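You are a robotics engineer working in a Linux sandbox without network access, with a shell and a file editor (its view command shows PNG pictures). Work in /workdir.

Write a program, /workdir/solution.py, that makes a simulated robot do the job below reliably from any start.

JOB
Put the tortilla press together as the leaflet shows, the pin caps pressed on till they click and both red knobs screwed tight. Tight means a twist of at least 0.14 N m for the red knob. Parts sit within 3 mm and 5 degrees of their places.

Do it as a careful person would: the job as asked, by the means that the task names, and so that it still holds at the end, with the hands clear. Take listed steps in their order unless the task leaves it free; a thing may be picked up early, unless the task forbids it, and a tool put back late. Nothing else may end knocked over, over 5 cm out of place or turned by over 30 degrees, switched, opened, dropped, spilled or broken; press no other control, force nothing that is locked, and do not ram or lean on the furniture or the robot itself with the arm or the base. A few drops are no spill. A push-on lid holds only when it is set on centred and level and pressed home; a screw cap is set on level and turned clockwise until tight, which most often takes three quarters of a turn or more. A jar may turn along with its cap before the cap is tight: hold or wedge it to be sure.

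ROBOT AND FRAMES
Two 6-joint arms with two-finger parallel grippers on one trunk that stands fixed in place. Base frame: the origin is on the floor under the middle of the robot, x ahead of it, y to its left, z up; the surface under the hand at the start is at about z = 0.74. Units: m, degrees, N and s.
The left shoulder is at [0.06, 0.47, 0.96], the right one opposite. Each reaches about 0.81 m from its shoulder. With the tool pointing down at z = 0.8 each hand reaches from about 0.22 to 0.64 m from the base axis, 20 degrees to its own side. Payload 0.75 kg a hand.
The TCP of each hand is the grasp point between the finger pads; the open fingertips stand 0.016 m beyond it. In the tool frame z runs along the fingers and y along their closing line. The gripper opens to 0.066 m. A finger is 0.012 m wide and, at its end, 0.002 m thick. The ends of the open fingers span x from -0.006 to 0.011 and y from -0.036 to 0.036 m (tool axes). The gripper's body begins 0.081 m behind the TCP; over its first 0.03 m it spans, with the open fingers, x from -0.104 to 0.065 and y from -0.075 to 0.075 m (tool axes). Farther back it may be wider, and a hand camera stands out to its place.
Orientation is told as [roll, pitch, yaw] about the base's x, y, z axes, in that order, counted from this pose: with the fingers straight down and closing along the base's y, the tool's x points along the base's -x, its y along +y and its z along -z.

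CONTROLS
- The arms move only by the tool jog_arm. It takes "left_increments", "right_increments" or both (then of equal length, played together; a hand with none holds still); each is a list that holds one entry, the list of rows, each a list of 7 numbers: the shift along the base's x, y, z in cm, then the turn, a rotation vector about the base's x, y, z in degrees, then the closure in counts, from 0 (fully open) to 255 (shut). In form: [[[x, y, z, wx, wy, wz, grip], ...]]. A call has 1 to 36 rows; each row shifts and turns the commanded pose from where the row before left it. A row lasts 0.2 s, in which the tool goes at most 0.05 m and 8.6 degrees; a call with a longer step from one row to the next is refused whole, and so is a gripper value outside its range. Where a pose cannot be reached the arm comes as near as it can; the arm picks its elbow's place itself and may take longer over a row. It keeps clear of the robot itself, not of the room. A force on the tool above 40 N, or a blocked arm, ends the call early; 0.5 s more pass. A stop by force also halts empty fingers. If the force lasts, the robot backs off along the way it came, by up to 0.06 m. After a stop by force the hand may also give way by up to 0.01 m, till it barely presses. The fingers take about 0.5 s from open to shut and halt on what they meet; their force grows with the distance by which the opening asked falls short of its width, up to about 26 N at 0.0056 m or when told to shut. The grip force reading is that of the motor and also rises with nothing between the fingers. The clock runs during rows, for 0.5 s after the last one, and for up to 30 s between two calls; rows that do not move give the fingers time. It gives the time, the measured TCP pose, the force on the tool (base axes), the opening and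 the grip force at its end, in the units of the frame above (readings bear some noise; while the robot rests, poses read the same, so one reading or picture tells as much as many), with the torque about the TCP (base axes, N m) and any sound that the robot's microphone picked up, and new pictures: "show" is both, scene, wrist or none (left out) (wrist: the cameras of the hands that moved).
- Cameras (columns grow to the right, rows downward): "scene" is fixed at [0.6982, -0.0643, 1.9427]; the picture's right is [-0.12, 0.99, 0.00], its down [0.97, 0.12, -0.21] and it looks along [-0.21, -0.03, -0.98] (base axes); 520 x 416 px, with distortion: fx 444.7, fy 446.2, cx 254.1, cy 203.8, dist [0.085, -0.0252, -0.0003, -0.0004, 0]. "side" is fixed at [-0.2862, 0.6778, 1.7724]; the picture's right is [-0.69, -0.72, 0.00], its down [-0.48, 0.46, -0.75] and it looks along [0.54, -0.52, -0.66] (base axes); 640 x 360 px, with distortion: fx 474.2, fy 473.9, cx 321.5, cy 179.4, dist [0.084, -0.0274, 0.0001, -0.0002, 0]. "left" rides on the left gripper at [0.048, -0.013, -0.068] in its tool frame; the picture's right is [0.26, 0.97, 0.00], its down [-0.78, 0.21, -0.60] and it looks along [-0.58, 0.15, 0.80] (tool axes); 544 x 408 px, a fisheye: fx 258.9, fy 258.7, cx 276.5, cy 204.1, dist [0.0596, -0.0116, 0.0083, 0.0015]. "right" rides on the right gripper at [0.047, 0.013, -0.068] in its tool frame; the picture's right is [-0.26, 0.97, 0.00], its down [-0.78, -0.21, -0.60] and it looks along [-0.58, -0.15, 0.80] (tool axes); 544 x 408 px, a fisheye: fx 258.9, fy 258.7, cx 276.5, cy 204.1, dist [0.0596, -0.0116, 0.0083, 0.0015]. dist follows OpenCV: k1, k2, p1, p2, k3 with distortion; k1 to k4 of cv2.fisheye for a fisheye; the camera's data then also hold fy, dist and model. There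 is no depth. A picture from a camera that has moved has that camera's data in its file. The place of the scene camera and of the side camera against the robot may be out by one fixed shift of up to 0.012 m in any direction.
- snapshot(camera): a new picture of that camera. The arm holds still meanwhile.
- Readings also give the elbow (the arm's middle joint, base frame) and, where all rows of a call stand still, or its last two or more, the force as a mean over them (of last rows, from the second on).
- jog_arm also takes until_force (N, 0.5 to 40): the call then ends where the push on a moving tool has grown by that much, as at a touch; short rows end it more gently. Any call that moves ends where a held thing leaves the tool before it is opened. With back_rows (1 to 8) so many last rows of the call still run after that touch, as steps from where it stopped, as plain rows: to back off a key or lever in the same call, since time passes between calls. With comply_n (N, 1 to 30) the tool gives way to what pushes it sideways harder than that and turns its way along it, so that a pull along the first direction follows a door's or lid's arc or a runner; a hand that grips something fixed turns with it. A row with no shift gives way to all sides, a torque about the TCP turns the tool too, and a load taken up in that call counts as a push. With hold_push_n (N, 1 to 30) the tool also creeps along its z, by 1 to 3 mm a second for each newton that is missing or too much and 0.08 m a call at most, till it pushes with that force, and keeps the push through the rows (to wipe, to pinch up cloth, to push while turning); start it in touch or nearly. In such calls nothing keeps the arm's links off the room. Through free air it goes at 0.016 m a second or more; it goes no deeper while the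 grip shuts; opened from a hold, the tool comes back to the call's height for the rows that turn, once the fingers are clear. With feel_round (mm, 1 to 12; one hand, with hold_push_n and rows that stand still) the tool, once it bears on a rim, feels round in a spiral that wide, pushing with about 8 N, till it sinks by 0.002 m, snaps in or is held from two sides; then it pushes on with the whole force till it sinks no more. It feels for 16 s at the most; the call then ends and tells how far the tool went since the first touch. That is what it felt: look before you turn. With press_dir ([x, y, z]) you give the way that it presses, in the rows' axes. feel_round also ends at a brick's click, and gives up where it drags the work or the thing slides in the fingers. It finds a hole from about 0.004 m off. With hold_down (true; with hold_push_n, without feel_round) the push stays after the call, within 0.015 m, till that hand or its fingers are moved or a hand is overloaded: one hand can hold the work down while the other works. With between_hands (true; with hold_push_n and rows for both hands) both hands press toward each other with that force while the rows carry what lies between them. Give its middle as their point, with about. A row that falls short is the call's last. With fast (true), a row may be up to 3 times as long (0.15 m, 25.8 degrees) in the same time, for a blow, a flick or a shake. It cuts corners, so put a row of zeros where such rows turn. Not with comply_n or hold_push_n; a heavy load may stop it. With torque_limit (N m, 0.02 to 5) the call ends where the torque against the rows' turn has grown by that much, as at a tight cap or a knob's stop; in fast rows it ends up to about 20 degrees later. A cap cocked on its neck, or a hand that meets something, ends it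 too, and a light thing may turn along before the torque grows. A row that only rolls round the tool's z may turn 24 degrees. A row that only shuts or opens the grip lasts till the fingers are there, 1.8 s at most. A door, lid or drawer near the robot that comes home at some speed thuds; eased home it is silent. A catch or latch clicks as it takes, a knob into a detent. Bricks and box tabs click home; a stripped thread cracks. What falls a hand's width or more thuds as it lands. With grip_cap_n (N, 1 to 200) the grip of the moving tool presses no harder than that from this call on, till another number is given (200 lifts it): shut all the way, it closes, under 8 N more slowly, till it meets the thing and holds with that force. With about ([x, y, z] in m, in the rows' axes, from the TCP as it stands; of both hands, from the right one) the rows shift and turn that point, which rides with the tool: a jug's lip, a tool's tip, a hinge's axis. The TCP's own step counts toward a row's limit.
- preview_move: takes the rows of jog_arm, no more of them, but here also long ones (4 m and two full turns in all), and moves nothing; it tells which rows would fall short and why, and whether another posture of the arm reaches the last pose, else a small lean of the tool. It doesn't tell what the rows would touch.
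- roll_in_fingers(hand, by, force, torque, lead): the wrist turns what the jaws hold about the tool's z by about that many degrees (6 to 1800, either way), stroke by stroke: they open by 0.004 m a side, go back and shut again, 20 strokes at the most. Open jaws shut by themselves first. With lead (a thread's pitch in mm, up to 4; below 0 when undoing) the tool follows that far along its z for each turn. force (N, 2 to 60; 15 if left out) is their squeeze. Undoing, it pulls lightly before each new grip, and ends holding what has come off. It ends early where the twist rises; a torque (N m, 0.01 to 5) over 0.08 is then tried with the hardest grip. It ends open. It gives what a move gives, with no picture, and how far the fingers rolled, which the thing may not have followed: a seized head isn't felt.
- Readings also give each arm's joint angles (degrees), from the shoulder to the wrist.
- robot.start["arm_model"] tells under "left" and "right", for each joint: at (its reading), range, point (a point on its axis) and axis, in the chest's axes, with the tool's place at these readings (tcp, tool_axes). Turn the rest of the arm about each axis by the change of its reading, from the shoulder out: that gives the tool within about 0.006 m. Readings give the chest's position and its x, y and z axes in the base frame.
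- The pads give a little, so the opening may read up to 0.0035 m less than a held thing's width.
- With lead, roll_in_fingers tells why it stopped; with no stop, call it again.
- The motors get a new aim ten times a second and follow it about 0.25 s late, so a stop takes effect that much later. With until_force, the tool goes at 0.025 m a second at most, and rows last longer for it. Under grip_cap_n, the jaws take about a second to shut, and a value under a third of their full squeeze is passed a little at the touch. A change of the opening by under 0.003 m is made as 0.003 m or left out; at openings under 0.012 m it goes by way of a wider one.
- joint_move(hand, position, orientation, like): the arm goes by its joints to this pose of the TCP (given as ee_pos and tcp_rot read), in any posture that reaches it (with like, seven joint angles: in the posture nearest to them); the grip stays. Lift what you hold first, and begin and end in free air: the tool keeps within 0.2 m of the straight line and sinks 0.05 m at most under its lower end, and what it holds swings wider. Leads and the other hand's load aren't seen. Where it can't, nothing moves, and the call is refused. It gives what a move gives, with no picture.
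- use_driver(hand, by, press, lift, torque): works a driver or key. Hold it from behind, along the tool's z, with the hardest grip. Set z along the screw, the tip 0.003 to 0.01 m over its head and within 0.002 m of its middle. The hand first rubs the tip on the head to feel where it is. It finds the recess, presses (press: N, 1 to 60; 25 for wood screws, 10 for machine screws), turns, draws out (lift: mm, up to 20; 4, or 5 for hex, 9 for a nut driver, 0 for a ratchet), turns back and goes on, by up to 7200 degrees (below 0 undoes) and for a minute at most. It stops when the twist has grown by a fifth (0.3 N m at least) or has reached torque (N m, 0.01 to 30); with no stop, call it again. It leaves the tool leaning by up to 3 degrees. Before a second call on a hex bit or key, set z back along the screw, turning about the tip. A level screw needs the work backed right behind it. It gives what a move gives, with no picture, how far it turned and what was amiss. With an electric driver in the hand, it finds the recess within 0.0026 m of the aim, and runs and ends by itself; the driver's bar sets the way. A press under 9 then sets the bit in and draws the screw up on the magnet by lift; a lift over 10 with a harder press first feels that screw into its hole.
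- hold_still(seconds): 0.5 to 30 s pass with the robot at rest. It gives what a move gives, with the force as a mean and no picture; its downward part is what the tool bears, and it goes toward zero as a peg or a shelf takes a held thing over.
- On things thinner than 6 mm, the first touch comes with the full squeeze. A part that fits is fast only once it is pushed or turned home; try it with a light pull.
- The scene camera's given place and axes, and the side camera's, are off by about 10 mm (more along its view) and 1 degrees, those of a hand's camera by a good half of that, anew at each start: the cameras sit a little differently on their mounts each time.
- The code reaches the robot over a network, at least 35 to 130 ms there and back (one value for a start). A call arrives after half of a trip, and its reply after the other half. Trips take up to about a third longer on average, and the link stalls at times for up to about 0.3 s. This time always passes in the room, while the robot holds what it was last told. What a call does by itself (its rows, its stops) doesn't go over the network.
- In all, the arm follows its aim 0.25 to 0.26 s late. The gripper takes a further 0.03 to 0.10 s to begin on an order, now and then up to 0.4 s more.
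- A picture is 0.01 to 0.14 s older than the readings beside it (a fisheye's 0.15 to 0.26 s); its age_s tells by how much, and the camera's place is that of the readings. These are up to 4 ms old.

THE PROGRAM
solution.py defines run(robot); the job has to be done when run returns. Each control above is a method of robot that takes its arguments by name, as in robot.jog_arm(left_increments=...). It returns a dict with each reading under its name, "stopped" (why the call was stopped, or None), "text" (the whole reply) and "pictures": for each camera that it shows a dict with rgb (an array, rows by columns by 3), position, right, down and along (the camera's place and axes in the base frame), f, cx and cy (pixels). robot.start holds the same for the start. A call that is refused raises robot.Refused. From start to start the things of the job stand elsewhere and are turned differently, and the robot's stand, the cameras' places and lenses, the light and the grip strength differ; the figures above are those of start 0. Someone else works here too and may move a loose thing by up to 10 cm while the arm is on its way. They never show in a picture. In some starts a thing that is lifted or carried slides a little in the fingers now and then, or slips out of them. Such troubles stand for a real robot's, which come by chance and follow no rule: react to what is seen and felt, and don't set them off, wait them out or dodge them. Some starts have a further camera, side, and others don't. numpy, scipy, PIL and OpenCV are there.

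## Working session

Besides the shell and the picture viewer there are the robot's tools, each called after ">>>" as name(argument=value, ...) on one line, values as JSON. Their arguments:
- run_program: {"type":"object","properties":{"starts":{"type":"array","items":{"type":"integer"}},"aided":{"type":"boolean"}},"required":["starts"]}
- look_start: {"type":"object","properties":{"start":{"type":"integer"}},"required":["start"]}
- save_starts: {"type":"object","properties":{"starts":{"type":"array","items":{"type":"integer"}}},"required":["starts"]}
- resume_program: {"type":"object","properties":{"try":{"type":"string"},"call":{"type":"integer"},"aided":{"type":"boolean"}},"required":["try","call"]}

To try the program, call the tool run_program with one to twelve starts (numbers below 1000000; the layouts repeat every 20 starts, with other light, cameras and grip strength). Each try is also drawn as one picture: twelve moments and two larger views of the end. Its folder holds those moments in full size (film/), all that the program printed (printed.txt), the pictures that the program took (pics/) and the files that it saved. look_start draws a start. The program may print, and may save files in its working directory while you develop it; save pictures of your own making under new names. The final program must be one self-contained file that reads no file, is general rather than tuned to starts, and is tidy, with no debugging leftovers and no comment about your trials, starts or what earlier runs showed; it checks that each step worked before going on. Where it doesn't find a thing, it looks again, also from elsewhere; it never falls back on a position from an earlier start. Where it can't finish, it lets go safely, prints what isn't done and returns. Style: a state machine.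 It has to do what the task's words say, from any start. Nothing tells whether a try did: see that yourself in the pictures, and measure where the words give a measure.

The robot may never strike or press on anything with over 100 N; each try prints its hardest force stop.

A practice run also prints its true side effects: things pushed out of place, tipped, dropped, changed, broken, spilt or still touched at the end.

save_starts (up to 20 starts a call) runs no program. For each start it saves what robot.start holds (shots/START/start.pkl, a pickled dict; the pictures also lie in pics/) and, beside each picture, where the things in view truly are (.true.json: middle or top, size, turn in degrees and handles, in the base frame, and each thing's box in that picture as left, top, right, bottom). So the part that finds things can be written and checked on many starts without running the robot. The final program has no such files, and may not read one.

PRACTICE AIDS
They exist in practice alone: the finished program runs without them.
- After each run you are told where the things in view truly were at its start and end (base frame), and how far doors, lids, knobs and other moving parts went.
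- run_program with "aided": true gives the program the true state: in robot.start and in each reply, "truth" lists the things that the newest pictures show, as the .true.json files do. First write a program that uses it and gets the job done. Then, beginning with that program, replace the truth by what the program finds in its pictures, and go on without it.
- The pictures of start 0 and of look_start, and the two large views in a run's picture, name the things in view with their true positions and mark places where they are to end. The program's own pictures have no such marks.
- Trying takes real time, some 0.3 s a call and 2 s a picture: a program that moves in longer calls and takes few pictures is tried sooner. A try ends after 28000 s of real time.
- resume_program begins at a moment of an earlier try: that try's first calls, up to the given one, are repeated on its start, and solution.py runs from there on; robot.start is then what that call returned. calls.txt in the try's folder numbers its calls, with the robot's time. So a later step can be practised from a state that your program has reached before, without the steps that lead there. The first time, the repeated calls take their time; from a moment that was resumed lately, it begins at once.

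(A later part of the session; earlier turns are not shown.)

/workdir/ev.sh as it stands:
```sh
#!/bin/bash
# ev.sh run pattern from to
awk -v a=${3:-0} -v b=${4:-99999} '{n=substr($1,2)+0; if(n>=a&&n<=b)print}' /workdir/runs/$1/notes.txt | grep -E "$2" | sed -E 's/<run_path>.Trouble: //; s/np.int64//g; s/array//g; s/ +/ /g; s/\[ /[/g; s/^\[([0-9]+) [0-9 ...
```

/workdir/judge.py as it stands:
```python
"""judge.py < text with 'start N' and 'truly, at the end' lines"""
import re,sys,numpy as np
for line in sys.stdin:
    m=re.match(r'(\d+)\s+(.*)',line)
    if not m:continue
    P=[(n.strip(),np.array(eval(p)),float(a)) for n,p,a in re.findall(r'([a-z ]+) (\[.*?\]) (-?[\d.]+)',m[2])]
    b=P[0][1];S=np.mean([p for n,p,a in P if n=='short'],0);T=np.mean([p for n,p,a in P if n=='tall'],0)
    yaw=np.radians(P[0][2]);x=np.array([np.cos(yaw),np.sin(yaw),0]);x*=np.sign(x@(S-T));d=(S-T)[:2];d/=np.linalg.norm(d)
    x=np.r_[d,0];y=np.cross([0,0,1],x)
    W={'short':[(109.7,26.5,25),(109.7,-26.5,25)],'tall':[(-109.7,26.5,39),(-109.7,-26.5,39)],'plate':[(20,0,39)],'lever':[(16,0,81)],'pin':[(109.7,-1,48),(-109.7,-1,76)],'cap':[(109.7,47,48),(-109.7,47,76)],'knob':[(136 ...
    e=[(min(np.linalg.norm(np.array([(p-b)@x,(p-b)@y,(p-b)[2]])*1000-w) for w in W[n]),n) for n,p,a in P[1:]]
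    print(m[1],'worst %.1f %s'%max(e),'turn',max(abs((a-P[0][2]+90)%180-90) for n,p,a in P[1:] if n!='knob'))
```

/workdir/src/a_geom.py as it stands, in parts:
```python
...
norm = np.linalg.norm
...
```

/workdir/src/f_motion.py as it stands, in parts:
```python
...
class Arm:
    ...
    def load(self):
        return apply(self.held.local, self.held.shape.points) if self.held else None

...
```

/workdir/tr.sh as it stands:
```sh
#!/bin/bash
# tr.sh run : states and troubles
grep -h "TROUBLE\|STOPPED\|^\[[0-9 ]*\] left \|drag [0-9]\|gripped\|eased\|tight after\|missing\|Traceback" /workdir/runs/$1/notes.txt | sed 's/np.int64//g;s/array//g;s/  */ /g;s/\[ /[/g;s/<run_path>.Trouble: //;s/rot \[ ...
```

>>> run_program(starts=[80,81,82,83,85,87,91,94,96,98])

```text
start 80: the program ran to its end; ended at 1852 s after 1125 calls; force stops 0; side effects: none; picture: runs/035_start80/film.png
truly, at the start (base frame, m): press base middle [0.546, -0.049, 0.756], turned -67.0 degrees; short upright middle [0.366, 0.066, 0.781], turned -24.0 degrees; tall upright middle [0.503, 0.187, 0.795], turned 39.0 degrees; short upright middle [0.493, -0.304, 0.781], turned 132.0 degrees; tall upright middle [0.428, 0.173, 0.795], turned 144.0 degrees; pressing plate middle [0.685, -0.444, 0.763], turned -151.0 degrees; press lever middle [0.683, 0.312, 0.759], turned -115.0 degrees; hinge pin middle [0.516, 0.331, 0.761], turned -67.0 degrees; hinge pin middle [0.538, 0.28, 0.761], turned -67.0 degrees; red knob middle [0.467, -0.5, 0.758], turned 153.0 degrees; red knob middle [0.303, 0.233, 0.758], turned 66.0 degrees; pin cap middle [0.455, -0.38, 0.751], turned -124.0 degrees; pin cap middle [0.413, -0.471, 0.751], turned -64.0 degrees; pin rest middle [0.529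, 0.307, 0.751], turned -67.0 degrees
truly, at the end (base frame, m): press base middle [0.386, -0.012, 0.756], turned 0.0 degrees; short upright middle [0.276, 0.015, 0.781], turned 0.0 degrees; tall upright middle [0.496, -0.038, 0.795], turned 0.0 degrees; short upright middle [0.276, -0.037, 0.781], turned 180.0 degrees; tall upright middle [0.497, 0.014, 0.795], turned 0.0 degrees; pressing plate middle [0.366, -0.011, 0.795], turned 179.0 degrees; press lever middle [0.37, -0.011, 0.837], turned 179.0 degrees; hinge pin middle [0.496, -0.011, 0.832], turned 180.0 degrees; hinge pin middle [0.276, -0.009, 0.804], turned 180.0 degrees; red knob middle [0.251, -0.009, 0.864], turned 127.0 degrees; red knob middle [0.442, 0.046, 0.808], turned -3.0 degrees; pin cap middle [0.276, -0.056, 0.804], turned 180.0 degrees; pin cap middle [0.496, -0.058, 0.832], turned 180.0 degrees; pin rest middle [0.53, 0.305, 0.751], turned -66.0 degrees
The press is put together.

start 81: the program ran to its end; ended at 1723 s after 1060 calls; force stops 0; side effects: none; picture: runs/035_start81/film.png
truly, at the start (base frame, m): press base middle [0.409, -0.049, 0.756], turned 161.0 degrees; short upright middle [0.337, -0.465, 0.781], turned -8.0 degrees; tall upright middle [0.74, 0.231, 0.795], turned -20.0 degrees; short upright middle [0.612, -0.059, 0.781], turned -88.0 degrees; tall upright middle [0.685, 0.314, 0.795], turned -166.0 degrees; pressing plate middle [0.648, -0.443, 0.763], turned -98.0 degrees; press lever middle [0.619, 0.235, 0.759], turned -90.0 degrees; hinge pin middle [0.431, 0.328, 0.761], turned -68.0 degrees; hinge pin middle [0.452, 0.276, 0.761], turned -68.0 degrees; red knob middle [0.437, -0.257, 0.758], turned 159.0 degrees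; red knob middle [0.559, 0.139, 0.758], turned -27.0 degrees; pin cap middle [0.3, -0.387, 0.751], turned -100.0 degrees; pin cap middle [0.473, -0.473, 0.751], turned -88.0 degrees; pin rest middle [0.444, 0.303, 0.751], turned -68.0 degrees
truly, at the end (base frame, m): press base middle [0.383, 0.0, 0.756], turned -176.0 degrees; short upright middle [0.275, -0.034, 0.781], turned 4.0 degrees; tall upright middle [0.494, -0.018, 0.795], turned -176.0 degrees; short upright middle [0.271, 0.018, 0.781], turned -176.0 degrees; tall upright middle [0.49, 0.035, 0.795], turned -176.0 degrees; pressing plate middle [0.363, -0.001, 0.795], turned -176.0 degrees; press lever middle [0.366, -0.002, 0.837], turned -176.0 degrees; hinge pin middle [0.492, 0.009, 0.832], turned -176.0 degrees; hinge pin middle [0.273, -0.006, 0.804], turned -176.0 degrees; red knob middle [0.247, -0.01, 0.864], turned -7.0 degrees; red knob middle [0.433, 0.062, 0.808], turned 46.0 degrees; pin cap middle [0.277, -0.053, 0.804], turned -176.0 degrees; pin cap middle [0.495, -0.038, 0.832], turned -176.0 degrees; pin rest middle [0.444, 0.304, 0.751], turned -68.0 degrees
Setback: the plate isn't where it was.
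The press is put together.

start 82: the program ran to its end; ended at 2234 s after 1300 calls; force stops 0; side effects: none; picture: runs/035_start82/film.png
truly, at the start (base frame, m): press base middle [0.502, -0.117, 0.756], turned -95.0 degrees; short upright middle [0.633, -0.289, 0.781], turned -81.0 degrees; tall upright middle [0.284, 0.178, 0.795], turned 66.0 degrees; short upright middle [0.39, -0.371, 0.781], turned 65.0 degrees; tall upright middle [0.559, 0.063, 0.795], turned -110.0 degrees; pressing plate middle [0.642, -0.476, 0.763], turned -53.0 degrees; press lever middle [0.539, 0.175, 0.759], turned -8.0 degrees; hinge pin middle [0.388, 0.328, 0.761], turned -90.0 degrees; hinge pin middle [0.388, 0.272, 0.761], turned -90.0 degrees; red knob middle [0.346, -0.209, 0.758], turned -20.0 degrees; red knob middle [0.332, -0.132, 0.758], turned 174.0 degrees; pin cap middle [0.284, -0.359, 0.751], turned -105.0 degrees; pin cap middle [0.467, -0.344, 0.751], turned -73.0 degrees; pin rest middle [0.39, 0.3, 0.751], turned -90.0 degrees
truly, at the end (base frame, m): press base middle [0.379, 0.019, 0.756], turned -175.0 degrees; short upright middle [0.271, -0.017, 0.781], turned 5.0 degrees; tall upright middle [0.491, 0.004, 0.795], turned -175.0 degrees; short upright middle [0.267, 0.035, 0.781], turned 5.0 degrees; tall upright middle [0.486, 0.056, 0.795], turned 5.0 degrees; pressing plate middle [0.36, 0.018, 0.795], turned -175.0 degrees; press lever middle [0.363, 0.017, 0.837], turned -175.0 degrees; hinge pin middle [0.488, 0.031, 0.832], turned -175.0 degrees; hinge pin middle [0.27, 0.011, 0.804], turned -175.0 degrees; red knob middle [0.43, 0.082, 0.808], turned -134.0 degrees; red knob middle [0.244, 0.006, 0.864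], turned -135.0 degrees; pin cap middle [0.274, -0.036, 0.804], turned -175.0 degrees; pin cap middle [0.492, -0.016, 0.832], turned -175.0 degrees; pin rest middle [0.39, 0.299, 0.751], turned -91.0 degrees
Setback: the base isn't where it was.
Setback: stopped in row 1 (left hand): the held thing left the tool; the commanded pose is now the measured one.
The press is put together.

start 83: the program ran to its end; ended at 1874 s after 1133 calls; force stops 0; side effects: none; picture: runs/035_start83/film.png
truly, at the start (base frame, m): press base middle [0.49, -0.1, 0.756], turned -90.0 degrees; short upright middle [0.488, -0.541, 0.781], turned -46.0 degrees; tall upright middle [0.43, 0.126, 0.795], turned 103.0 degrees; short upright middle [0.312, -0.196, 0.781], turned -100.0 degrees; tall upright middle [0.32, -0.035, 0.795], turned -180.0 degrees; pressing plate middle [0.535, -0.358, 0.763], turned 89.0 degrees; press lever middle [0.626, 0.138, 0.759], turned -91.0 degrees; hinge pin middle [0.492, 0.284, 0.761], turned -104.0 degrees; hinge pin middle [0.479, 0.229, 0.761], turned -104.0 degrees; red knob middle [0.342, -0.454, 0.758], turned 56.0 degrees; red knob middle [0.375, 0.125, 0.758], turned 40.0 degrees; pin cap middle [0.407, -0.439, 0.751], turned -124.0 degrees; pin cap middle [0.288, -0.42, 0.751], turned -90.0 degrees; pin rest middle [0.488, 0.256, 0.751], turned -104.0 degrees
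truly, at the end (base frame, m): press base middle [0.395, -0.013, 0.756], turned -175.0 degrees; short upright middle [0.287, -0.048, 0.781], turned 5.0 degrees; tall upright middle [0.506, -0.03, 0.795], turned -175.0 degrees; short upright middle [0.283, 0.004, 0.781], turned 5.0 degrees; tall upright middle [0.502, 0.022, 0.795], turned -175.0 degrees; pressing plate middle [0.374, -0.014, 0.795], turned -175.0 degrees; press lever middle [0.378, -0.015, 0.837], turned -175.0 degrees; hinge pin middle [0.503, -0.002, 0.832], turned -175.0 degrees; hinge pin middle [0.285, -0.02, 0.804], turned -176.0 degrees; red knob middle [0.259, -0.025, 0.864], turned 117.0 degrees; red knob middle [0.444, 0.051, 0.808], turned 136.0 degrees; pin cap middle [0.288, -0.067, 0.804], turned -176.0 degrees; pin cap middle [0.507, -0.049, 0.832], turned -175.0 degrees; pin rest middle [0.488, 0.257, 0.751], turned -104.0 degrees
The press is put together.

start 85: the program ran to its end; ended at 1787 s after 1052 calls; force stops 0; side effects: none; picture: runs/035_start85/film.png
truly, at the start (base frame, m): press base middle [0.432, -0.082, 0.756], turned 161.0 degrees; short upright middle [0.281, -0.358, 0.781], turned -51.0 degrees; tall upright middle [0.761, 0.278, 0.795], turned 13.0 degrees; short upright middle [0.372, -0.301, 0.781], turned -34.0 degrees; tall upright middle [0.62, -0.103, 0.795], turned -159.0 degrees; pressing plate middle [0.55, -0.356, 0.763], turned -98.0 degrees; press lever middle [0.625, 0.245, 0.759], turned -99.0 degrees; hinge pin middle [0.459, 0.313, 0.761], turned -109.0 degrees; hinge pin middle [0.441, 0.26, 0.761], turned -109.0 degrees; red knob middle [0.49, -0.524, 0.758], turned -41.0 degrees; red knob middle [0.639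, -0.01, 0.758], turned 63.0 degrees; pin cap middle [0.288, -0.299, 0.751], turned -108.0 degrees; pin cap middle [0.3, -0.411, 0.751], turned -73.0 degrees; pin rest middle [0.453, 0.286, 0.751], turned -109.0 degrees
truly, at the end (base frame, m): press base middle [0.386, 0.019, 0.756], turned -180.0 degrees; short upright middle [0.276, 0.045, 0.781], turned 0.0 degrees; tall upright middle [0.497, 0.046, 0.795], turned 0.0 degrees; short upright middle [0.276, -0.007, 0.781], turned 0.0 degrees; tall upright middle [0.497, -0.006, 0.795], turned -180.0 degrees; pressing plate middle [0.366, 0.02, 0.795], turned 180.0 degrees; press lever middle [0.371, 0.019, 0.837], turned -179.0 degrees; hinge pin middle [0.496, 0.022, 0.832], turned -180.0 degrees; hinge pin middle [0.276, 0.02, 0.804], turned -180.0 degrees; red knob middle [0.442, 0.078, 0.808], turned 12.0 degrees; red knob middle [0.251, 0.018, 0.864], turned -37.0 degrees; pin cap middle [0.497, -0.025, 0.832], turned -180.0 degrees; pin cap middle [0.276, -0.027, 0.804], turned -180.0 degrees; pin rest middle [0.452, 0.287, 0.751], turned -109.0 degrees
Setback: the tall isn't where it was.
The press is put together.

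start 87: the program ran to its end; ended at 1950 s after 1180 calls; force stops 0; side effects: none; picture: runs/035_start87/film.png
truly, at the start (base frame, m): press base middle [0.529, -0.113, 0.756], turned -98.0 degrees; short upright middle [0.464, -0.417, 0.781], turned -49.0 degrees; tall upright middle [0.344, 0.034, 0.795], turned 174.0 degrees; short upright middle [0.362, -0.193, 0.781], turned 44.0 degrees; tall upright middle [0.487, 0.191, 0.795], turned 140.0 degrees; pressing plate middle [0.611, -0.421, 0.763], turned 97.0 degrees; press lever middle [0.69, 0.288, 0.759], turned -171.0 degrees; hinge pin middle [0.445, 0.335, 0.761], turned -75.0 degrees; hinge pin middle [0.46, 0.281, 0.761], turned -75.0 degrees; red knob middle [0.348, -0.276, 0.758], turned -93.0 degrees; red knob middle [0.444, 0.12, 0.758], turned 4.0 degrees; pin cap middle [0.294, -0.353, 0.751], turned -62.0 degrees; pin cap middle [0.302, -0.471, 0.751], turned -60.0 degrees; pin rest middle [0.455, 0.309, 0.751], turned -75.0 degrees
truly, at the end (base frame, m): press base middle [0.392, -0.001, 0.756], turned -172.0 degrees; short upright middle [0.279, 0.01, 0.781], turned 8.0 degrees; tall upright middle [0.497, 0.04, 0.795], turned -172.0 degrees; short upright middle [0.287, -0.042, 0.781], turned -172.0 degrees; tall upright middle [0.504, -0.012, 0.795], turned 8.0 degrees; pressing plate middle [0.372, -0.002, 0.795], turned -172.0 degrees; press lever middle [0.376, -0.004, 0.837], turned -172.0 degrees; hinge pin middle [0.5, 0.015, 0.832], turned -172.0 degrees; hinge pin middle [0.283, -0.014, 0.804], turned -172.0 degrees; red knob middle [0.257, -0.02, 0.864], turned -24.0 degrees; red knob middle [0.438, 0.065, 0.808], turned 140.0 degrees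; pin cap middle [0.289, -0.061, 0.804], turned -172.0 degrees; pin cap middle [0.506, -0.032, 0.832], turned -172.0 degrees; pin rest middle [0.454, 0.311, 0.751], turned -77.0 degrees
The press is put together.

start 91: the program ran to its end; ended at 1688 s after 1048 calls; force stops 0; side effects: none; picture: runs/035_start91/film.png
truly, at the start (base frame, m): press base middle [0.475, -0.109, 0.756], turned 2.0 degrees; short upright middle [0.373, -0.506, 0.781], turned -86.0 degrees; tall upright middle [0.483, 0.083, 0.795], turned 31.0 degrees; short upright middle [0.437, -0.373, 0.781], turned -1.0 degrees; tall upright middle [0.64, 0.019, 0.795], turned 32.0 degrees; pressing plate middle [0.607, -0.43, 0.763], turned -82.0 degrees; press lever middle [0.612, 0.305, 0.759], turned 78.0 degrees; hinge pin middle [0.368, 0.202, 0.761], turned -81.0 degrees; hinge pin middle [0.377, 0.146, 0.761], turned -81.0 degrees; red knob middle [0.517, -0.258, 0.758], turned -22.0 degrees; red knob middle [0.461, 0.241, 0.758], turned -95.0 degrees; pin cap middle [0.309, -0.285, 0.751], turned -126.0 degrees; pin cap middle [0.335, -0.423, 0.751], turned -65.0 degrees; pin rest middle [0.375, 0.174, 0.751], turned -81.0 degrees
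truly, at the end (base frame, m): press base middle [0.365, 0.0, 0.756], turned -1.0 degrees; short upright middle [0.256, 0.029, 0.781], turned -1.0 degrees; tall upright middle [0.475, 0.023, 0.795], turned 178.0 degrees; short upright middle [0.255, -0.023, 0.781], turned -2.0 degrees; tall upright middle [0.474, -0.029, 0.795], turned -2.0 degrees; pressing plate middle [0.346, 0.002, 0.795], turned 178.0 degrees; press lever middle [0.348, 0.001, 0.837], turned 178.0 degrees; hinge pin middle [0.256, 0.005, 0.804], turned 178.0 degrees; hinge pin middle [0.474, -0.002, 0.832], turned 178.0 degrees; red knob middle [0.228, 0.006, 0.864], turned 17.0 degrees; red knob middle [0.423, 0.057, 0.808], turned -80.0 degrees; pin cap middle [0.255, -0.042, 0.804], turned 178.0 degrees; pin cap middle [0.472, -0.049, 0.832], turned 178.0 degrees; pin rest middle [0.375, 0.175, 0.751], turned -81.0 degrees
Setback: can't make out the tall.
Setback: stopped in row 6 (right hand): the held thing left the tool; the commanded pose is now the measured one.
The press is put together.

start 94: the program ran to its end; ended at 1938 s after 1191 calls; force stops 0; side effects: none; picture: runs/035_start94/film.png
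truly, at the start (base frame, m): press base middle [0.488, -0.028, 0.756], turned -2.0 degrees; short upright middle [0.26, -0.411, 0.781], turned 73.0 degrees; tall upright middle [0.274, 0.225, 0.795], turned 87.0 degrees; short upright middle [0.468, -0.297, 0.781], turned -49.0 degrees; tall upright middle [0.54, 0.175, 0.795], turned 96.0 degrees; pressing plate middle [0.64, -0.462, 0.763], turned -111.0 degrees; press lever middle [0.706, 0.324, 0.759], turned -130.0 degrees; hinge pin middle [0.463, 0.282, 0.761], turned -96.0 degrees; hinge pin middle [0.457, 0.227, 0.761], turned -96.0 degrees; red knob middle [0.413, -0.198, 0.758], turned -56.0 degrees; red knob middle [0.222, 0.091, 0.758], turned -85.0 degrees; pin cap middle [0.411, -0.378, 0.751], turned -75.0 degrees; pin cap middle [0.451, -0.483, 0.751], turned -124.0 degrees; pin rest middle [0.462, 0.254, 0.751], turned -96.0 degrees
truly, at the end (base frame, m): press base middle [0.394, 0.022, 0.756], turned 0.0 degrees; short upright middle [0.285, 0.049, 0.781], turned -1.0 degrees; tall upright middle [0.504, -0.005, 0.795], turned -1.0 degrees; short upright middle [0.284, -0.003, 0.781], turned 0.0 degrees; tall upright middle [0.505, 0.047, 0.795], turned 0.0 degrees; pressing plate middle [0.374, 0.022, 0.795], turned 179.0 degrees; press lever middle [0.378, 0.021, 0.837], turned 179.0 degrees; hinge pin middle [0.504, 0.022, 0.832], turned 179.0 degrees; hinge pin middle [0.284, 0.024, 0.804], turned 179.0 degrees; red knob middle [0.259, 0.022, 0.864], turned -101.0 degrees; red knob middle [0.45, 0.079, 0.808], turned 138.0 degrees; pin cap middle [0.504, -0.025, 0.832], turned 179.0 degrees; pin cap middle [0.284, -0.023, 0.803], turned 179.0 degrees; pin rest middle [0.462, 0.254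, 0.751], turned -96.0 degrees
The press is put together.

start 96: the program ran to its end; ended at 1593 s after 926 calls; force stops 0; side effects: none; picture: runs/035_start96/film.png
truly, at the start (base frame, m): press base middle [0.524, -0.065, 0.756], turned -95.0 degrees; short upright middle [0.522, -0.246, 0.781], turned 10.0 degrees; tall upright middle [0.383, -0.048, 0.795], turned -31.0 degrees; short upright middle [0.328, -0.25, 0.781], turned 25.0 degrees; tall upright middle [0.39, 0.053, 0.795], turned -69.0 degrees; pressing plate middle [0.612, -0.45, 0.763], turned -170.0 degrees; press lever middle [0.589, 0.17, 0.759], turned 180.0 degrees; hinge pin middle [0.346, 0.279, 0.761], turned -79.0 degrees; hinge pin middle [0.357, 0.224, 0.761], turned -79.0 degrees; red knob middle [0.316, -0.405, 0.758], turned 133.0 degrees; red knob middle [0.58, 0.285, 0.758], turned 133.0 degrees; pin cap middle [0.378, -0.313, 0.751], turned -66.0 degrees; pin cap middle [0.37, -0.439, 0.751], turned -67.0 degrees; pin rest middle [0.354, 0.252, 0.751], turned -79.0 degrees; leaflet middle [0.774, -0.076, 0.873], turned -91.0 degrees
truly, at the end (base frame, m): press base middle [0.38, 0.018, 0.756], turned -176.0 degrees; short upright middle [0.272, -0.016, 0.781], turned -176.0 degrees; tall upright middle [0.492, 0.001, 0.795], turned 4.0 degrees; short upright middle [0.269, 0.036, 0.781], turned -176.0 degrees; tall upright middle [0.488, 0.053, 0.795], turned -176.0 degrees; pressing plate middle [0.361, 0.018, 0.795], turned -176.0 degrees; press lever middle [0.364, 0.017, 0.837], turned -176.0 degrees; hinge pin middle [0.49, 0.029, 0.832], turned -176.0 degrees; hinge pin middle [0.27, 0.012, 0.804], turned -176.0 degrees; red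 knob middle [0.245, 0.008, 0.864], turned 43.0 degrees; red knob middle [0.431, 0.081, 0.808], turned 142.0 degrees; pin cap middle [0.274, -0.035, 0.804], turned -176.0 degrees; pin cap middle [0.493, -0.018, 0.832], turned -176.0 degrees; pin rest middle [0.354, 0.253, 0.751], turned -79.0 degrees
The press is put together.

start 98: the program ran to its end; ended at 1777 s after 1045 calls; force stops 0; side effects: none; picture: runs/035_start98/film.png
truly, at the start (base frame, m): press base middle [0.513, -0.045, 0.756], turned 4.0 degrees; short upright middle [0.379, -0.235, 0.781], turned 99.0 degrees; tall upright middle [0.467, 0.326, 0.795], turned 25.0 degrees; short upright middle [0.318, -0.418, 0.781], turned 84.0 degrees; tall upright middle [0.333, 0.105, 0.795], turned 3.0 degrees; pressing plate middle [0.57, -0.428, 0.763], turned -70.0 degrees; press lever middle [0.691, 0.219, 0.759], turned -160.0 degrees; hinge pin middle [0.447, 0.234, 0.761], turned -91.0 degrees; hinge pin middle [0.447, 0.178, 0.761], turned -91.0 degrees; red knob middle [0.313, -0.119, 0.758], turned 174.0 degrees; red knob middle [0.226, 0.266, 0.758], turned 62.0 degrees; pin cap middle [0.37, -0.299, 0.751], turned -76.0 degrees; pin cap middle [0.356, -0.352, 0.751], turned -109.0 degrees; pin rest middle [0.449, 0.206, 0.751], turned -91.0 degrees
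truly, at the end (base frame, m): press base middle [0.376, -0.011, 0.756], turned 0.0 degrees; short upright middle [0.266, -0.037, 0.781], turned -180.0 degrees; tall upright middle [0.486, -0.038, 0.795], turned -1.0 degrees; short upright middle [0.266, 0.015, 0.781], turned 180.0 degrees; tall upright middle [0.486, 0.014, 0.795], turned 180.0 degrees; pressing plate middle [0.355, -0.01, 0.795], turned 180.0 degrees; press lever middle [0.36, -0.012, 0.837], turned 179.0 degrees; hinge pin middle [0.486, -0.011, 0.832], turned -180.0 degrees; hinge pin middle [0.266, -0.01, 0.804], turned -180.0 degrees; red knob middle [0.43, 0.048, 0.808], turned 108.0 degrees; red knob middle [0.24, -0.011, 0.864], turned 155.0 degrees; pin cap middle [0.266, -0.057, 0.804], turned -180.0 degrees; pin cap middle [0.486, -0.058, 0.832], turned -180.0 degrees; pin rest middle [0.45, 0.207, 0.751], turned -91.0 degrees
Setback: stopped in row 4 (left hand): the held thing left the tool; the commanded pose is now the measured one.
The press is put together.
```

```bash
cd /workdir && cp -r src src_old12 && python3 judge.py <<'EOF'
80 base [0.386,-0.012,0.756] 0; short [0.276,0.015,0.781] 0; tall [0.496,-0.038,0.795] 0; short [0.276,-0.037,0.781] 180; tall [0.497,0.014,0.795] 0; plate [0.366,-0.011,0.795] 179; lever [0.37,-0.011,0.837] 179; pin [0.496,-0.011,0.832] 180; pin [0.276,-0.009,0.804] 180; knob [0.251,-0.009,0.864] 0; knob [0.442,0.046,0.808] 0; cap [0.276,-0.056,0.804] 180; cap [0.496,-0.058,0.832] 180
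81 base [0.383,0.0,0.756] -176; short [0.275,-0.034,0.781] 4; tall [0.494,-0.018,0.795] -176; short [0.271,0.018,0.781] -176; tall [0.49,0.035,0.795] -176; plate [0.363,-0.001,0.795] -176; lever [0.366,-0.002,0.837] -176; pin [0.492,0.009,0.832] -176; pin [0.273,-0.006,0.804] -176; knob [0.247,-0.01,0.864] 0; knob [0.433,0.062,0.808] 0; cap [0.277,-0.053,0.804] -176; cap [0.495,-0.038,0.832] -176
82 base [0.379,0.019,0.756] -175; short [0.271,-0.017,0.781] 5; tall [0.491,0.004,0.795] -175; short [0.267,0.035,0.781] 5; tall [0.486,0.056,0.795] 5; plate [0.36,0.018,0.795] -175; lever [0.363,0.017,0.837] -175; pin [0.488,0.031,0.832] -175; pin [0.27,0.011,0.804] -175; knob [0.43,0.082,0.808] 0; knob [0.244,0.006,0.864] 0; cap [0.274,-0.036,0.804] -175; cap [0.492,-0.016,0.832] -175
83 base [0.395,-0.013,0.756] -175; short [0.287,-0.048,0.781] 5; tall [0.506,-0.03,0.795] -175; short [0.283,0.004,0.781] 5; tall [0.502,0.022,0.795] -175; plate [0.374,-0.014,0.795] -175; lever [0.378,-0.015,0.837] -175; pin [0.503,-0.002,0.832] -175; pin [0.285,-0.02,0.804] -176; knob [0.259,-0.025,0.864] 0; knob [0.444,0.051,0.808] 0; cap [0.288,-0.067,0.804] -176; cap [0.507,-0.049,0.832] -175
85 base [0.386,0.019,0.756] -180; short [0.276,0.045,0.781] 0; tall [0.497,0.046,0.795] 0; short [0.276,-0.007,0.781] 0; tall [0.497,-0.006,0.795] -180; plate [0.366,0.02,0.795] 180; lever [0.371,0.019,0.837] -179; pin [0.496,0.022,0.832] -180; pin [0.276,0.02,0.804] -180; knob [0.442,0.078,0.808] 0; knob [0.251,0.018,0.864] 0; cap [0.497,-0.025,0.832] -180; cap [0.276,-0.027,0.804] -180
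87 base [0.392,-0.001,0.756] -172; short [0.279,0.01,0.781] 8; tall [0.497,0.04,0.795] -172; short [0.287,-0.042,0.781] -172; tall [0.504,-0.012,0.795] 8; plate [0.372,-0.002,0.795] -172; lever [0.376,-0.004,0.837] -172; pin [0.5,0.015,0.832] -172; pin [0.283,-0.014,0.804] -172; knob [0.257,-0.02,0.864] 0; knob [0.438,0.065,0.808] 0; cap [0.289,-0.061,0.804] -172; cap [0.506,-0.032,0.832] -172
91 base [0.365,0.0,0.756] -1; short [0.256,0.029,0.781] -1; tall [0.475,0.023,0.795] 178; short [0.255,-0.023,0.781] -2; tall [0.474,-0.029,0.795] -2; plate [0.346,0.002,0.795] 178; lever [0.348,0.001,0.837] 178; pin [0.256,0.005,0.804] 178; pin [0.474,-0.002,0.832] 178; knob [0.228,0.006,0.864] 0; knob [0.423,0.057,0.808] 0; cap [0.255,-0.042,0.804] 178; cap [0.472,-0.049,0.832] 178
94 base [0.394,0.022,0.756] 0; short [0.285,0.049,0.781] -1; tall [0.504,-0.005,0.795] -1; short [0.284,-0.003,0.781] 0; tall [0.505,0.047,0.795] 0; plate [0.374,0.022,0.795] 179; lever [0.378,0.021,0.837] 179; pin [0.504,0.022,0.832] 179; pin [0.284,0.024,0.804] 179; knob [0.259,0.022,0.864] 0; knob [0.45,0.079,0.808] 0; cap [0.504,-0.025,0.832] 179; cap [0.284,-0.023,0.803] 179
96 base [0.38,0.018,0.756] -176; short [0.272,-0.016,0.781] -176; tall [0.492,0.001,0.795] 4; short [0.269,0.036,0.781] -176; tall [0.488,0.053,0.795] -176; plate [0.361,0.018,0.795] -176; lever [0.364,0.017,0.837] -176; pin [0.49,0.029,0.832] -176; pin [0.27,0.012,0.804] -176; knob [0.245,0.008,0.864] 0; knob [0.431,0.081,0.808] 0; cap [0.274,-0.035,0.804] -176; cap [0.493,-0.018,0.832] -176
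98 base [0.376,-0.011,0.756] 0; short [0.266,-0.037,0.781] -180; tall [0.486,-0.038,0.795] -1; short [0.266,0.015,0.781] 180; tall [0.486,0.014,0.795] 180; plate [0.355,-0.01,0.795] 180; lever [0.36,-0.012,0.837] 179; pin [0.486,-0.011,0.832] -180; pin [0.266,-0.01,0.804] -180; knob [0.43,0.048,0.808] 0; knob [0.24,-0.011,0.864] 0; cap [0.266,-0.057,0.804] -180; cap [0.486,-0.058,0.832] -180
EOF
export OMP_NUM_THREADS=1; for s in 81 82 85 91 98; do echo == $s; W=150 ./tr.sh 035_start$s | grep -i -B1 -A2 "trouble" | head -12; done; echo; for s in 80 81 82 83 85 87 91 94 96 98; do echo $s $(W=100 ./ev.sh 035_start$s "tighten|tight after" | grep -B1 "tight after" | sed -E 's/^[0-9]+ //; s/tighten//; s/--//' | tr '\n' ' ') "clicks: $(grep -ci 'heard\|click\|snap' runs/035_start$s/notes.txt)"; done | cut -c1-220
```

```text
80 worst 2.6 knob turn 1.0
81 worst 2.1 cap turn 0.0
82 worst 2.3 cap turn 0.0
83 worst 2.4 cap turn 1.0
85 worst 2.7 cap turn 1.0
87 worst 1.7 plate turn 0.0
91 worst 2.5 knob turn 1.0
94 worst 1.6 knob turn 1.0
96 worst 2.4 cap turn 0.0
98 worst 2.2 knob turn 1.0
== 81
[277 445] gripped plate 31.8 
[286 466] TROUBLE the plate isn't where it was ['run', 'take', 'pick_up', 'grab', 'reach_for', 'sight']
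[288 472] missing ['plate']
[310 518] gripped plate 29.7 
== 82
[59 137] drag 8.2 base right [0.118 0. 0.026] [0.381 -0. ] []
[61 142] TROUBLE the base isn't where it was ['run', 'drag', 'slide', 'reach_for', 'sight']
[63 146] missing ['base']
[79 182] drag 9.7 base right [0.118 0. 0.026] [0.381 0.015] []
--
[912 1534] tight after 2181.0
[918 1542] TROUBLE stopped in row 1 (left hand): the held thing left the tool ['run', 'fit', 'fit_knob', 'put_right', 'push', 'play', 'break_off']
[931 1569] gripped knob 32.3 
[959 1617] gripped knob 32.3 
== 85
[171 274] gripped tall 19.6 
[182 291] TROUBLE the tall isn't where it was ['run', 'take', 'put_down', 'stand', 'sight']
[184 297] missing ['tall']
[208 340] gripped tall 28.7 
== 91
[218 352] gripped tall 28.8 
[232 370] TROUBLE can't make out the tall ['run', 'fit', 'fit_upright', 'line_up', 'align']
[258 414] gripped tall 28.8 
[300 459] left tall at [-0.3 -0.2 0. ] 
--
[332 524] gripped plate 29.8 
[334 527] TROUBLE stopped in row 6 (right hand): the held thing left the tool ['run', 'take', 'bring', 'travel', '<genexpr>', 'try_travel', 'follow', 
[338 533] missing ['plate']
[362 574] gripped plate 29.8 
== 98
[468 786] gripped lever 29.5 
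[469 788] TROUBLE stopped in row 4 (left hand): the held thing left the tool ['run', 'take', 'pick_up', 'line', 'follow', 'play', 'break_off']
[473 794] missing ['lever']
[496 835] gripped lever 29.7 

80 [0.15 0.24 0.21 0.24 0.24 0.3 ] idle 0.04 tight after 2168.0 [0.13 0.17 0.2 0.16 0.19 0.24 0.24 0.24 0.31] idle 0.03 tight after 2146.0 clicks: 2
81 [0.24 0.25 0.21 0.31] idle 0.04 tight after 2189.0 [0.18 0.15 0.21 0.19 0.2 0.29] idle 0.05 tight after 2157.0 clicks: 2
82 [0.08 0.12 0.16 0.12 0.21 0.15 0.23 0.23 0.03] idle 0.04 tight after 2181.0 [0.14 0.2 0.2 0.24 0.24 0.32] idle 0.04 tight after 2157.0 clicks: 2
83 [0.13 0.15 0.16 0.21 0.21 0.22 0.21 0.21 0.29] idle 0.05 tight after 2203.0 [0.11 0.12 0.16 0.18 0.19 0.22 0.27] idle 0.04 tight after 2146.0 clicks: 2
85 [0.13 0.2 0.21 0.24 0.21 0.25] idle 0.05 tight after 2168.0 [0.14 0.2 0.23 0.22 0.35] idle 0.04 tight after 2157.0 clicks: 2
87 [0.2 0.26] idle 0.04 tight after 2156.0 [0.13 0.18 0.25 0.2 0.26] idle 0.04 tight after 2157.0 clicks: 2
91 [0.16 0.15 0.16 0.2 0.2 0.18 0.35] idle 0.05 tight after 2168.0 [0.21 0.19 0.23 0.2 0.33] idle 0.04 tight after 2157.0 clicks: 2
94 [0.09 0.16 0.22 0.15 0.19 0.29] idle 0.04 tight after 2170.0 [0.07 0.2 0.17 0.25] idle 0.05 tight after 2157.0 clicks: 2
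96 [0.17 0.22 0.22 0.22 0.34] idle 0.04 tight after 2168.0 [0.17 0.24 0.23 0.25] idle 0.05 tight after 2157.0 clicks: 2
98 [0.15 0.19 0.15 0.21 0.19 0.25 0.23 0.23 0.23] idle 0.04 tight after 2189.0 [0.16 0.22 0.28] idle 0.04 tight after 2157.0 clicks: 2
```

```bash
cd /workdir && export OMP_NUM_THREADS=1; cat > ends035.txt <<'EOF'
80 base [0.386,-0.012,0.756] 0; short [0.276,0.015,0.781] 0; tall [0.496,-0.038,0.795] 0; short [0.276,-0.037,0.781] 180; tall [0.497,0.014,0.795] 0; plate [0.366,-0.011,0.795] 179; lever [0.37,-0.011,0.837] 179; pin [0.496,-0.011,0.832] 180; pin [0.276,-0.009,0.804] 180; knob [0.251,-0.009,0.864] 0; knob [0.442,0.046,0.808] 0; cap [0.276,-0.056,0.804] 180; cap [0.496,-0.058,0.832] 180
81 base [0.383,0.0,0.756] -176; short [0.275,-0.034,0.781] 4; tall [0.494,-0.018,0.795] -176; short [0.271,0.018,0.781] -176; tall [0.49,0.035,0.795] -176; plate [0.363,-0.001,0.795] -176; lever [0.366,-0.002,0.837] -176; pin [0.492,0.009,0.832] -176; pin [0.273,-0.006,0.804] -176; knob [0.247,-0.01,0.864] 0; knob [0.433,0.062,0.808] 0; cap [0.277,-0.053,0.804] -176; cap [0.495,-0.038,0.832] -176
82 base [0.379,0.019,0.756] -175; short [0.271,-0.017,0.781] 5; tall [0.491,0.004,0.795] -175; short [0.267,0.035,0.781] 5; tall [0.486,0.056,0.795] 5; plate [0.36,0.018,0.795] -175; lever [0.363,0.017,0.837] -175; pin [0.488,0.031,0.832] -175; pin [0.27,0.011,0.804] -175; knob [0.43,0.082,0.808] 0; knob [0.244,0.006,0.864] 0; cap [0.274,-0.036,0.804] -175; cap [0.492,-0.016,0.832] -175
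83 base [0.395,-0.013,0.756] -175; short [0.287,-0.048,0.781] 5; tall [0.506,-0.03,0.795] -175; short [0.283,0.004,0.781] 5; tall [0.502,0.022,0.795] -175; plate [0.374,-0.014,0.795] -175; lever [0.378,-0.015,0.837] -175; pin [0.503,-0.002,0.832] -175; pin [0.285,-0.02,0.804] -176; knob [0.259,-0.025,0.864] 0; knob [0.444,0.051,0.808] 0; cap [0.288,-0.067,0.804] -176; cap [0.507,-0.049,0.832] -175
85 base [0.386,0.019,0.756] -180; short [0.276,0.045,0.781] 0; tall [0.497,0.046,0.795] 0; short [0.276,-0.007,0.781] 0; tall [0.497,-0.006,0.795] -180; plate [0.366,0.02,0.795] 180; lever [0.371,0.019,0.837] -179; pin [0.496,0.022,0.832] -180; pin [0.276,0.02,0.804] -180; knob [0.442,0.078,0.808] 0; knob [0.251,0.018,0.864] 0; cap [0.497,-0.025,0.832] -180; cap [0.276,-0.027,0.804] -180
87 base [0.392,-0.001,0.756] -172; short [0.279,0.01,0.781] 8; tall [0.497,0.04,0.795] -172; short [0.287,-0.042,0.781] -172; tall [0.504,-0.012,0.795] 8; plate [0.372,-0.002,0.795] -172; lever [0.376,-0.004,0.837] -172; pin [0.5,0.015,0.832] -172; pin [0.283,-0.014,0.804] -172; knob [0.257,-0.02,0.864] 0; knob [0.438,0.065,0.808] 0; cap [0.289,-0.061,0.804] -172; cap [0.506,-0.032,0.832] -172
91 base [0.365,0.0,0.756] -1; short [0.256,0.029,0.781] -1; tall [0.475,0.023,0.795] 178; short [0.255,-0.023,0.781] -2; tall [0.474,-0.029,0.795] -2; plate [0.346,0.002,0.795] 178; lever [0.348,0.001,0.837] 178; pin [0.256,0.005,0.804] 178; pin [0.474,-0.002,0.832] 178; knob [0.228,0.006,0.864] 0; knob [0.423,0.057,0.808] 0; cap [0.255,-0.042,0.804] 178; cap [0.472,-0.049,0.832] 178
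94 base [0.394,0.022,0.756] 0; short [0.285,0.049,0.781] -1; tall [0.504,-0.005,0.795] -1; short [0.284,-0.003,0.781] 0; tall [0.505,0.047,0.795] 0; plate [0.374,0.022,0.795] 179; lever [0.378,0.021,0.837] 179; pin [0.504,0.022,0.832] 179; pin [0.284,0.024,0.804] 179; knob [0.259,0.022,0.864] 0; knob [0.45,0.079,0.808] 0; cap [0.504,-0.025,0.832] 179; cap [0.284,-0.023,0.803] 179
96 base [0.38,0.018,0.756] -176; short [0.272,-0.016,0.781] -176; tall [0.492,0.001,0.795] 4; short [0.269,0.036,0.781] -176; tall [0.488,0.053,0.795] -176; plate [0.361,0.018,0.795] -176; lever [0.364,0.017,0.837] -176; pin [0.49,0.029,0.832] -176; pin [0.27,0.012,0.804] -176; knob [0.245,0.008,0.864] 0; knob [0.431,0.081,0.808] 0; cap [0.274,-0.035,0.804] -176; cap [0.493,-0.018,0.832] -176
98 base [0.376,-0.011,0.756] 0; short [0.266,-0.037,0.781] -180; tall [0.486,-0.038,0.795] -1; short [0.266,0.015,0.781] 180; tall [0.486,0.014,0.795] 180; plate [0.355,-0.01,0.795] 180; lever [0.36,-0.012,0.837] 179; pin [0.486,-0.011,0.832] -180; pin [0.266,-0.01,0.804] -180; knob [0.43,0.048,0.808] 0; knob [0.24,-0.011,0.864] 0; cap [0.266,-0.057,0.804] -180; cap [0.486,-0.058,0.832] -180
EOF
cat > judge2.py <<'EOF'
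import re,sys,numpy as np
np.set_printoptions(precision=1,suppress=True,linewidth=200)
W={'short':[(109.7,26.5,25),(109.7,-26.5,25)],'tall':[(-109.7,26.5,39),(-109.7,-26.5,39)],'plate':[(20,0,39)],'lever':[(16,0,81)],'pin':[(109.7,1,48),(-109.7,1,76)],'cap':[(109.7,47,48),(-109.7,47,76)],'knob':[(136,0,108),(-55.5,-58,52)]}
E={}
for line in sys.stdin:
    m=re.match(r'(\d+)\s+(.*)',line)
    P=[(n.strip(),np.array(eval(p)),float(a)) for n,p,a in re.findall(r'([a-z ]+) (\[.*?\]) (-?[\d.]+)',m[2])]
    b=P[0][1];S=np.mean([p for n,p,a in P if n=='short'],0);T=np.mean([p for n,p,a in P if n=='tall'],0)
    d=(S-T)[:2];d/=np.linalg.norm(d);x=np.r_[d,0];y=np.cross([0,0,1],x)
    for n,p,a in P[1:]:
        l=np.array([(p-b)@x,(p-b)@y,(p-b)[2]])*1000;k=np.argmin([np.linalg.norm(l-w) for w in W[n]]);E.setdefault((n,int(k)),[]).append(l-W[n][k])
for k,v in sorted(E.items()):v=np.array(v);print(k,'mean',v.mean(0),'sd',v.std(0),'max',np.linalg.norm(v,axis=1).max().round(1))
EOF
python3 judge2.py < ends035.txt; grep -h "" start0/pics/000_scene.json | head -c 600; echo; ls shots/0 shots/0/pics | head -20; python3 -c "
import json,glob
f=sorted(glob.glob('/workdir/shots/0/pics/*scene*true.json'))[0];d=json.load(open(f));print(type(d));print(json.dumps(d)[:1500])"
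```

```text
('cap', 0) mean [ 0.2 -1.8 -0.1] sd [0.5 0.6 0.3] max 2.5
('cap', 1) mean [ 0.2 -1.4 -0. ] sd [0.8 0.7 0. ] max 2.7
('knob', 0) mean [-0.2 -0.2 -0. ] sd [0.7 1.2 0. ] max 2.6
('knob', 1) mean [ 0.2 -0.6  0. ] sd [1.  0.7 0. ] max 2.3
('lever', 0) mean [ 0.3  0.3 -0. ] sd [0.6 0.7 0. ] max 1.3
('pin', 0) mean [ 0.2 -2.9  0. ] sd [0.4 0.6 0. ] max 3.5
('pin', 1) mean [ 0.1 -2.5 -0. ] sd [0.6 0.7 0. ] max 3.6
('plate', 0) mean [-0.1 -0.9  0. ] sd [0.7 0.5 0. ] max 1.8
('short', 0) mean [ 0.4 -0.6  0. ] sd [0.4 0.3 0. ] max 1.6
('short', 1) mean [0.2 0.3 0. ] sd [0.4 0.3 0. ] max 1.1
('tall', 0) mean [-0.3 -0.6  0. ] sd [0.5 0.3 0. ] max 1.5
('tall', 1) mean [-0.4  0.2  0. ] sd [0.6 0.4 0. ] max 1.4
{"position": [0.6982, -0.0643, 1.9427], "right": [-0.124, 0.9923, 0.0], "down": [0.9692, 0.1211, -0.2146], "along": [-0.213, -0.0266, -0.9767], "f": 444.7, "cx": 254.1, "cy": 203.8, "fy": 446.2, "dist": [0.085, -0.0252, -0.0003, -0.0004, 0], "model": "radial", "age_s": 0.074}

shots/0:
pics
start.pkl

shots/0/pics:
000_left.json
000_left.png
000_left.true.json
000_right.json
000_right.png
000_right.true.json
000_scene.json
000_scene.png
000_scene.true.json
000_side.json
000_side.png
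000_side.true.json
<class 'dict'>
{"time_s": 0.0, "things": [{"name": "press base", "centre": [0.546, -0.049, 0.756], "size": [0.26, 0.18, 0.032], "yaw": -67.0, "tilt": 0, "foot_top_z": [0.74, 0.772], "box": [214, 202, 324, 292]}, {"name": "short upright", "centre": [0.366, 0.066, 0.781], "size": [0.03, 0.02, 0.082], "yaw": -24.0, "tilt": 0, "foot_top_z": [0.74, 0.822], "box": [315, 176, 324, 195]}, {"name": "tall upright", "centre": [0.503, 0.187, 0.795], "size": [0.03, 0.02, 0.11], "yaw": 39.0, "tilt": 0, "foot_top_z": [0.74, 0.85], "box": [349, 230, 371, 249]}, {"name": "short upright", "centre": [0.493, -0.304, 0.781], "size": [0.03, 0.02, 0.082], "yaw": 132.0, "tilt": 0, "foot_top_z": [0.74, 0.822], "box": [169, 206, 186, 223]}, {"name": "tall upright", "centre": [0.428, 0.173, 0.795], "size": [0.03, 0.02, 0.11], "yaw": 144.0, "tilt": 0, "foot_top_z": [0.74, 0.85], "box": [346, 201, 366, 221]}, {"name": "pressing plate", "centre": [0.685, -0.444, 0.763], "size": [0.21, 0.17, 0.046], "yaw": -151.0, "tilt": 0, "foot_top_z": [0.74, 0.786], "box": [77, 242, 159, 332]}, {"name": "press lever", "centre": [0.683, 0.312, 0.759], "size": [0.281, 0.03, 0.038], "yaw": -115.0, "tilt": 0, "foot_top_z": [0.74, 0.778], "box": [349, 282, 454, 351]}, {"name": "hinge pin", "centre": [0.516, 0.331, 0.761], "size": [0.022, 0.022, 0.099], "yaw": -67.0, "tilt": 90, "foot_top_z": [0.75, 0.772], "box": [400, 234, 418, 271]}, {"name": "hinge pin", "centre": [0.538, 0.28, 0.761], "size": [0.022, 0.022, 0.099], "yaw": -67.0, "tilt
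```

```bash
cd /workdir && export OMP_NUM_THREADS=1; W=175 ./ev.sh 035_start82 "tighten|tight after|put right|TROUBLE|STATE|gripped|examined|stroke [-0-9]" 905 1010 | head -50; echo; W=200 ./ev.sh 035_start85 "." 168 190 | grep -v settled | cut -c1-170 | head -20; echo;  W=200 ./ev.sh 035_start91 "." 216 240 | grep -v settled | cut -c1-200 | head -20
```

```text
912 tighten [0.08 0.12 0.16 0.12 0.21 0.15 0.23 0.23 0.03] idle 0.04
912 tight after 2181.0
915 put right 0.5 [1.37 -2.441 0.001] slid 0.8 risen 0.3 at [-0. -2.2 0.2] rot [-0. 0. 0.4] lead [0. -1.4 0.1] [382.807 14.776]
917 put right 1.5 [0.651 -2.499 0. ] slid 0.6 risen 0.2 at [-0.5 -2.2 0.2] rot [-0. 0. 0.4] lead [-0.5 -1.4 0.1] [382.614 14.351]
918 TROUBLE stopped in row 1 (left hand): the held thing left the tool ['fit', 'fit_knob', 'put_right', 'push', 'play', 'break_off']
918 == STATE recover
920 == STATE take_stock
925 == STATE regrip
931 gripped knob 32.3 force 25.0
931 == STATE fit
935 put right 0.5 [1.294 -4.885 0. ] slid 0.6 risen 0.2 at [-0.2 -4.5 0.1] rot [-0.1 0. 0.5] lead [-0.2 -3.6 0. ] [382.933 13.239]
937 put right 1.5 [-0.071 -2.736 0. ] slid 0.6 risen 0.2 at [-0.7 -2.9 0.1] rot [-0.1 0. -0.1] lead [-0.7 -3.1 0. ] [383.073 13.267]
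939 put right 2.5 [-0.834 -1.575 0. ] slid 0.5 risen 0.2 at [-1.1 -2. 0.1] rot [-0.1 0. -0.5] lead [-1.1 -2.8 0. ] [382.718 13.334]
941 put right 3.5 [-0.921 -0.684 0. ] slid 0.6 risen 0.1 at [-0.5 -1.6 0. ] rot [-0.1 0. -1. ] lead [-0.5 -3.5 -0. ] [382.772 13.063]
943 put right 4.5 [1.95 2.225 0. ] slid 0.6 risen 0.2 at [1.9 1.7 0.1] rot [-0.1 0. -0.3] lead [1.9 1.2 0. ] [382.095 14.441]
947 == STATE take_stock
950 == STATE plan
950 == STATE take
959 gripped knob 32.3 force 24.8
961 == STATE fit
982 stroke -155 -20

169 look left tall:0.73/147/1.5
171 gripped tall 19.6 force 31.1
174 look left tall:0.69/152/1.1
174 align tall 0 23.3 [-0.912 0.724 -21.953 -1.083 0.847 0.243] []
176 look left tall:0.67/152/0.6
176 align tall 1 1.2 [0.384 1.167 0.571 -0.22 0.048 -0.014] []
181 look left !tall:0.17/107/5.2
182 look left !tall:0.15/106/5.2
182 TROUBLE the tall isn't where it was ['take', 'put_down', 'stand', 'sight']
182 == STATE recover
182 == STATE take_stock
184 look scene 
184 == STATE search
184 missing ['tall']

218 gripped tall 28.8 force 32.9
220 == STATE fit
221 look right base:0.68/102/1.9 rest:1.00/15/0.5 tall:1.00/42/1.6 pin:0.99/36/1.3 pin:0.92/18/0.7 !tall:0.53/170/2.7
221 align tall 0 15.1 [3.276 2.332 -14.185 0.089 -0.097 -0.486] ['tall']
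227 look right rest:0.94/20/0.8 tall:0.97/45/1.2 pin:0.97/36/0.8 pin:0.73/19/0.4 base:0.57/95/1.1 !tall:0.53/176/2.7
227 align tall 1 8.5 [-1.882 -2.38 -6.362 -0.858 0.57 0.122] ['tall']
232 TROUBLE can't make out the tall ['fit', 'fit_upright', 'line_up', 'align']
232 == STATE recover
234 look right base:0.98/94/0.6 short:0.92/12/1.0 pin:0.71/13/1.2 pin:0.77/25/0.3 !tall:0.51/175/2.4
234 align tall 0 17.4 [6.796 8.445 -6.393 1.921 -1.693 -0.863] []
240 look right base:0.99/100/0.7 short:0.96/11/0.8 pin:0.92/15/1.2 pin:0.77/24/0.5 !tall:0.55/175/2.5
240 align tall 1 3.5 [1.041 -1.02 -2.277 -0.477 -0.149 -0.373] []
```

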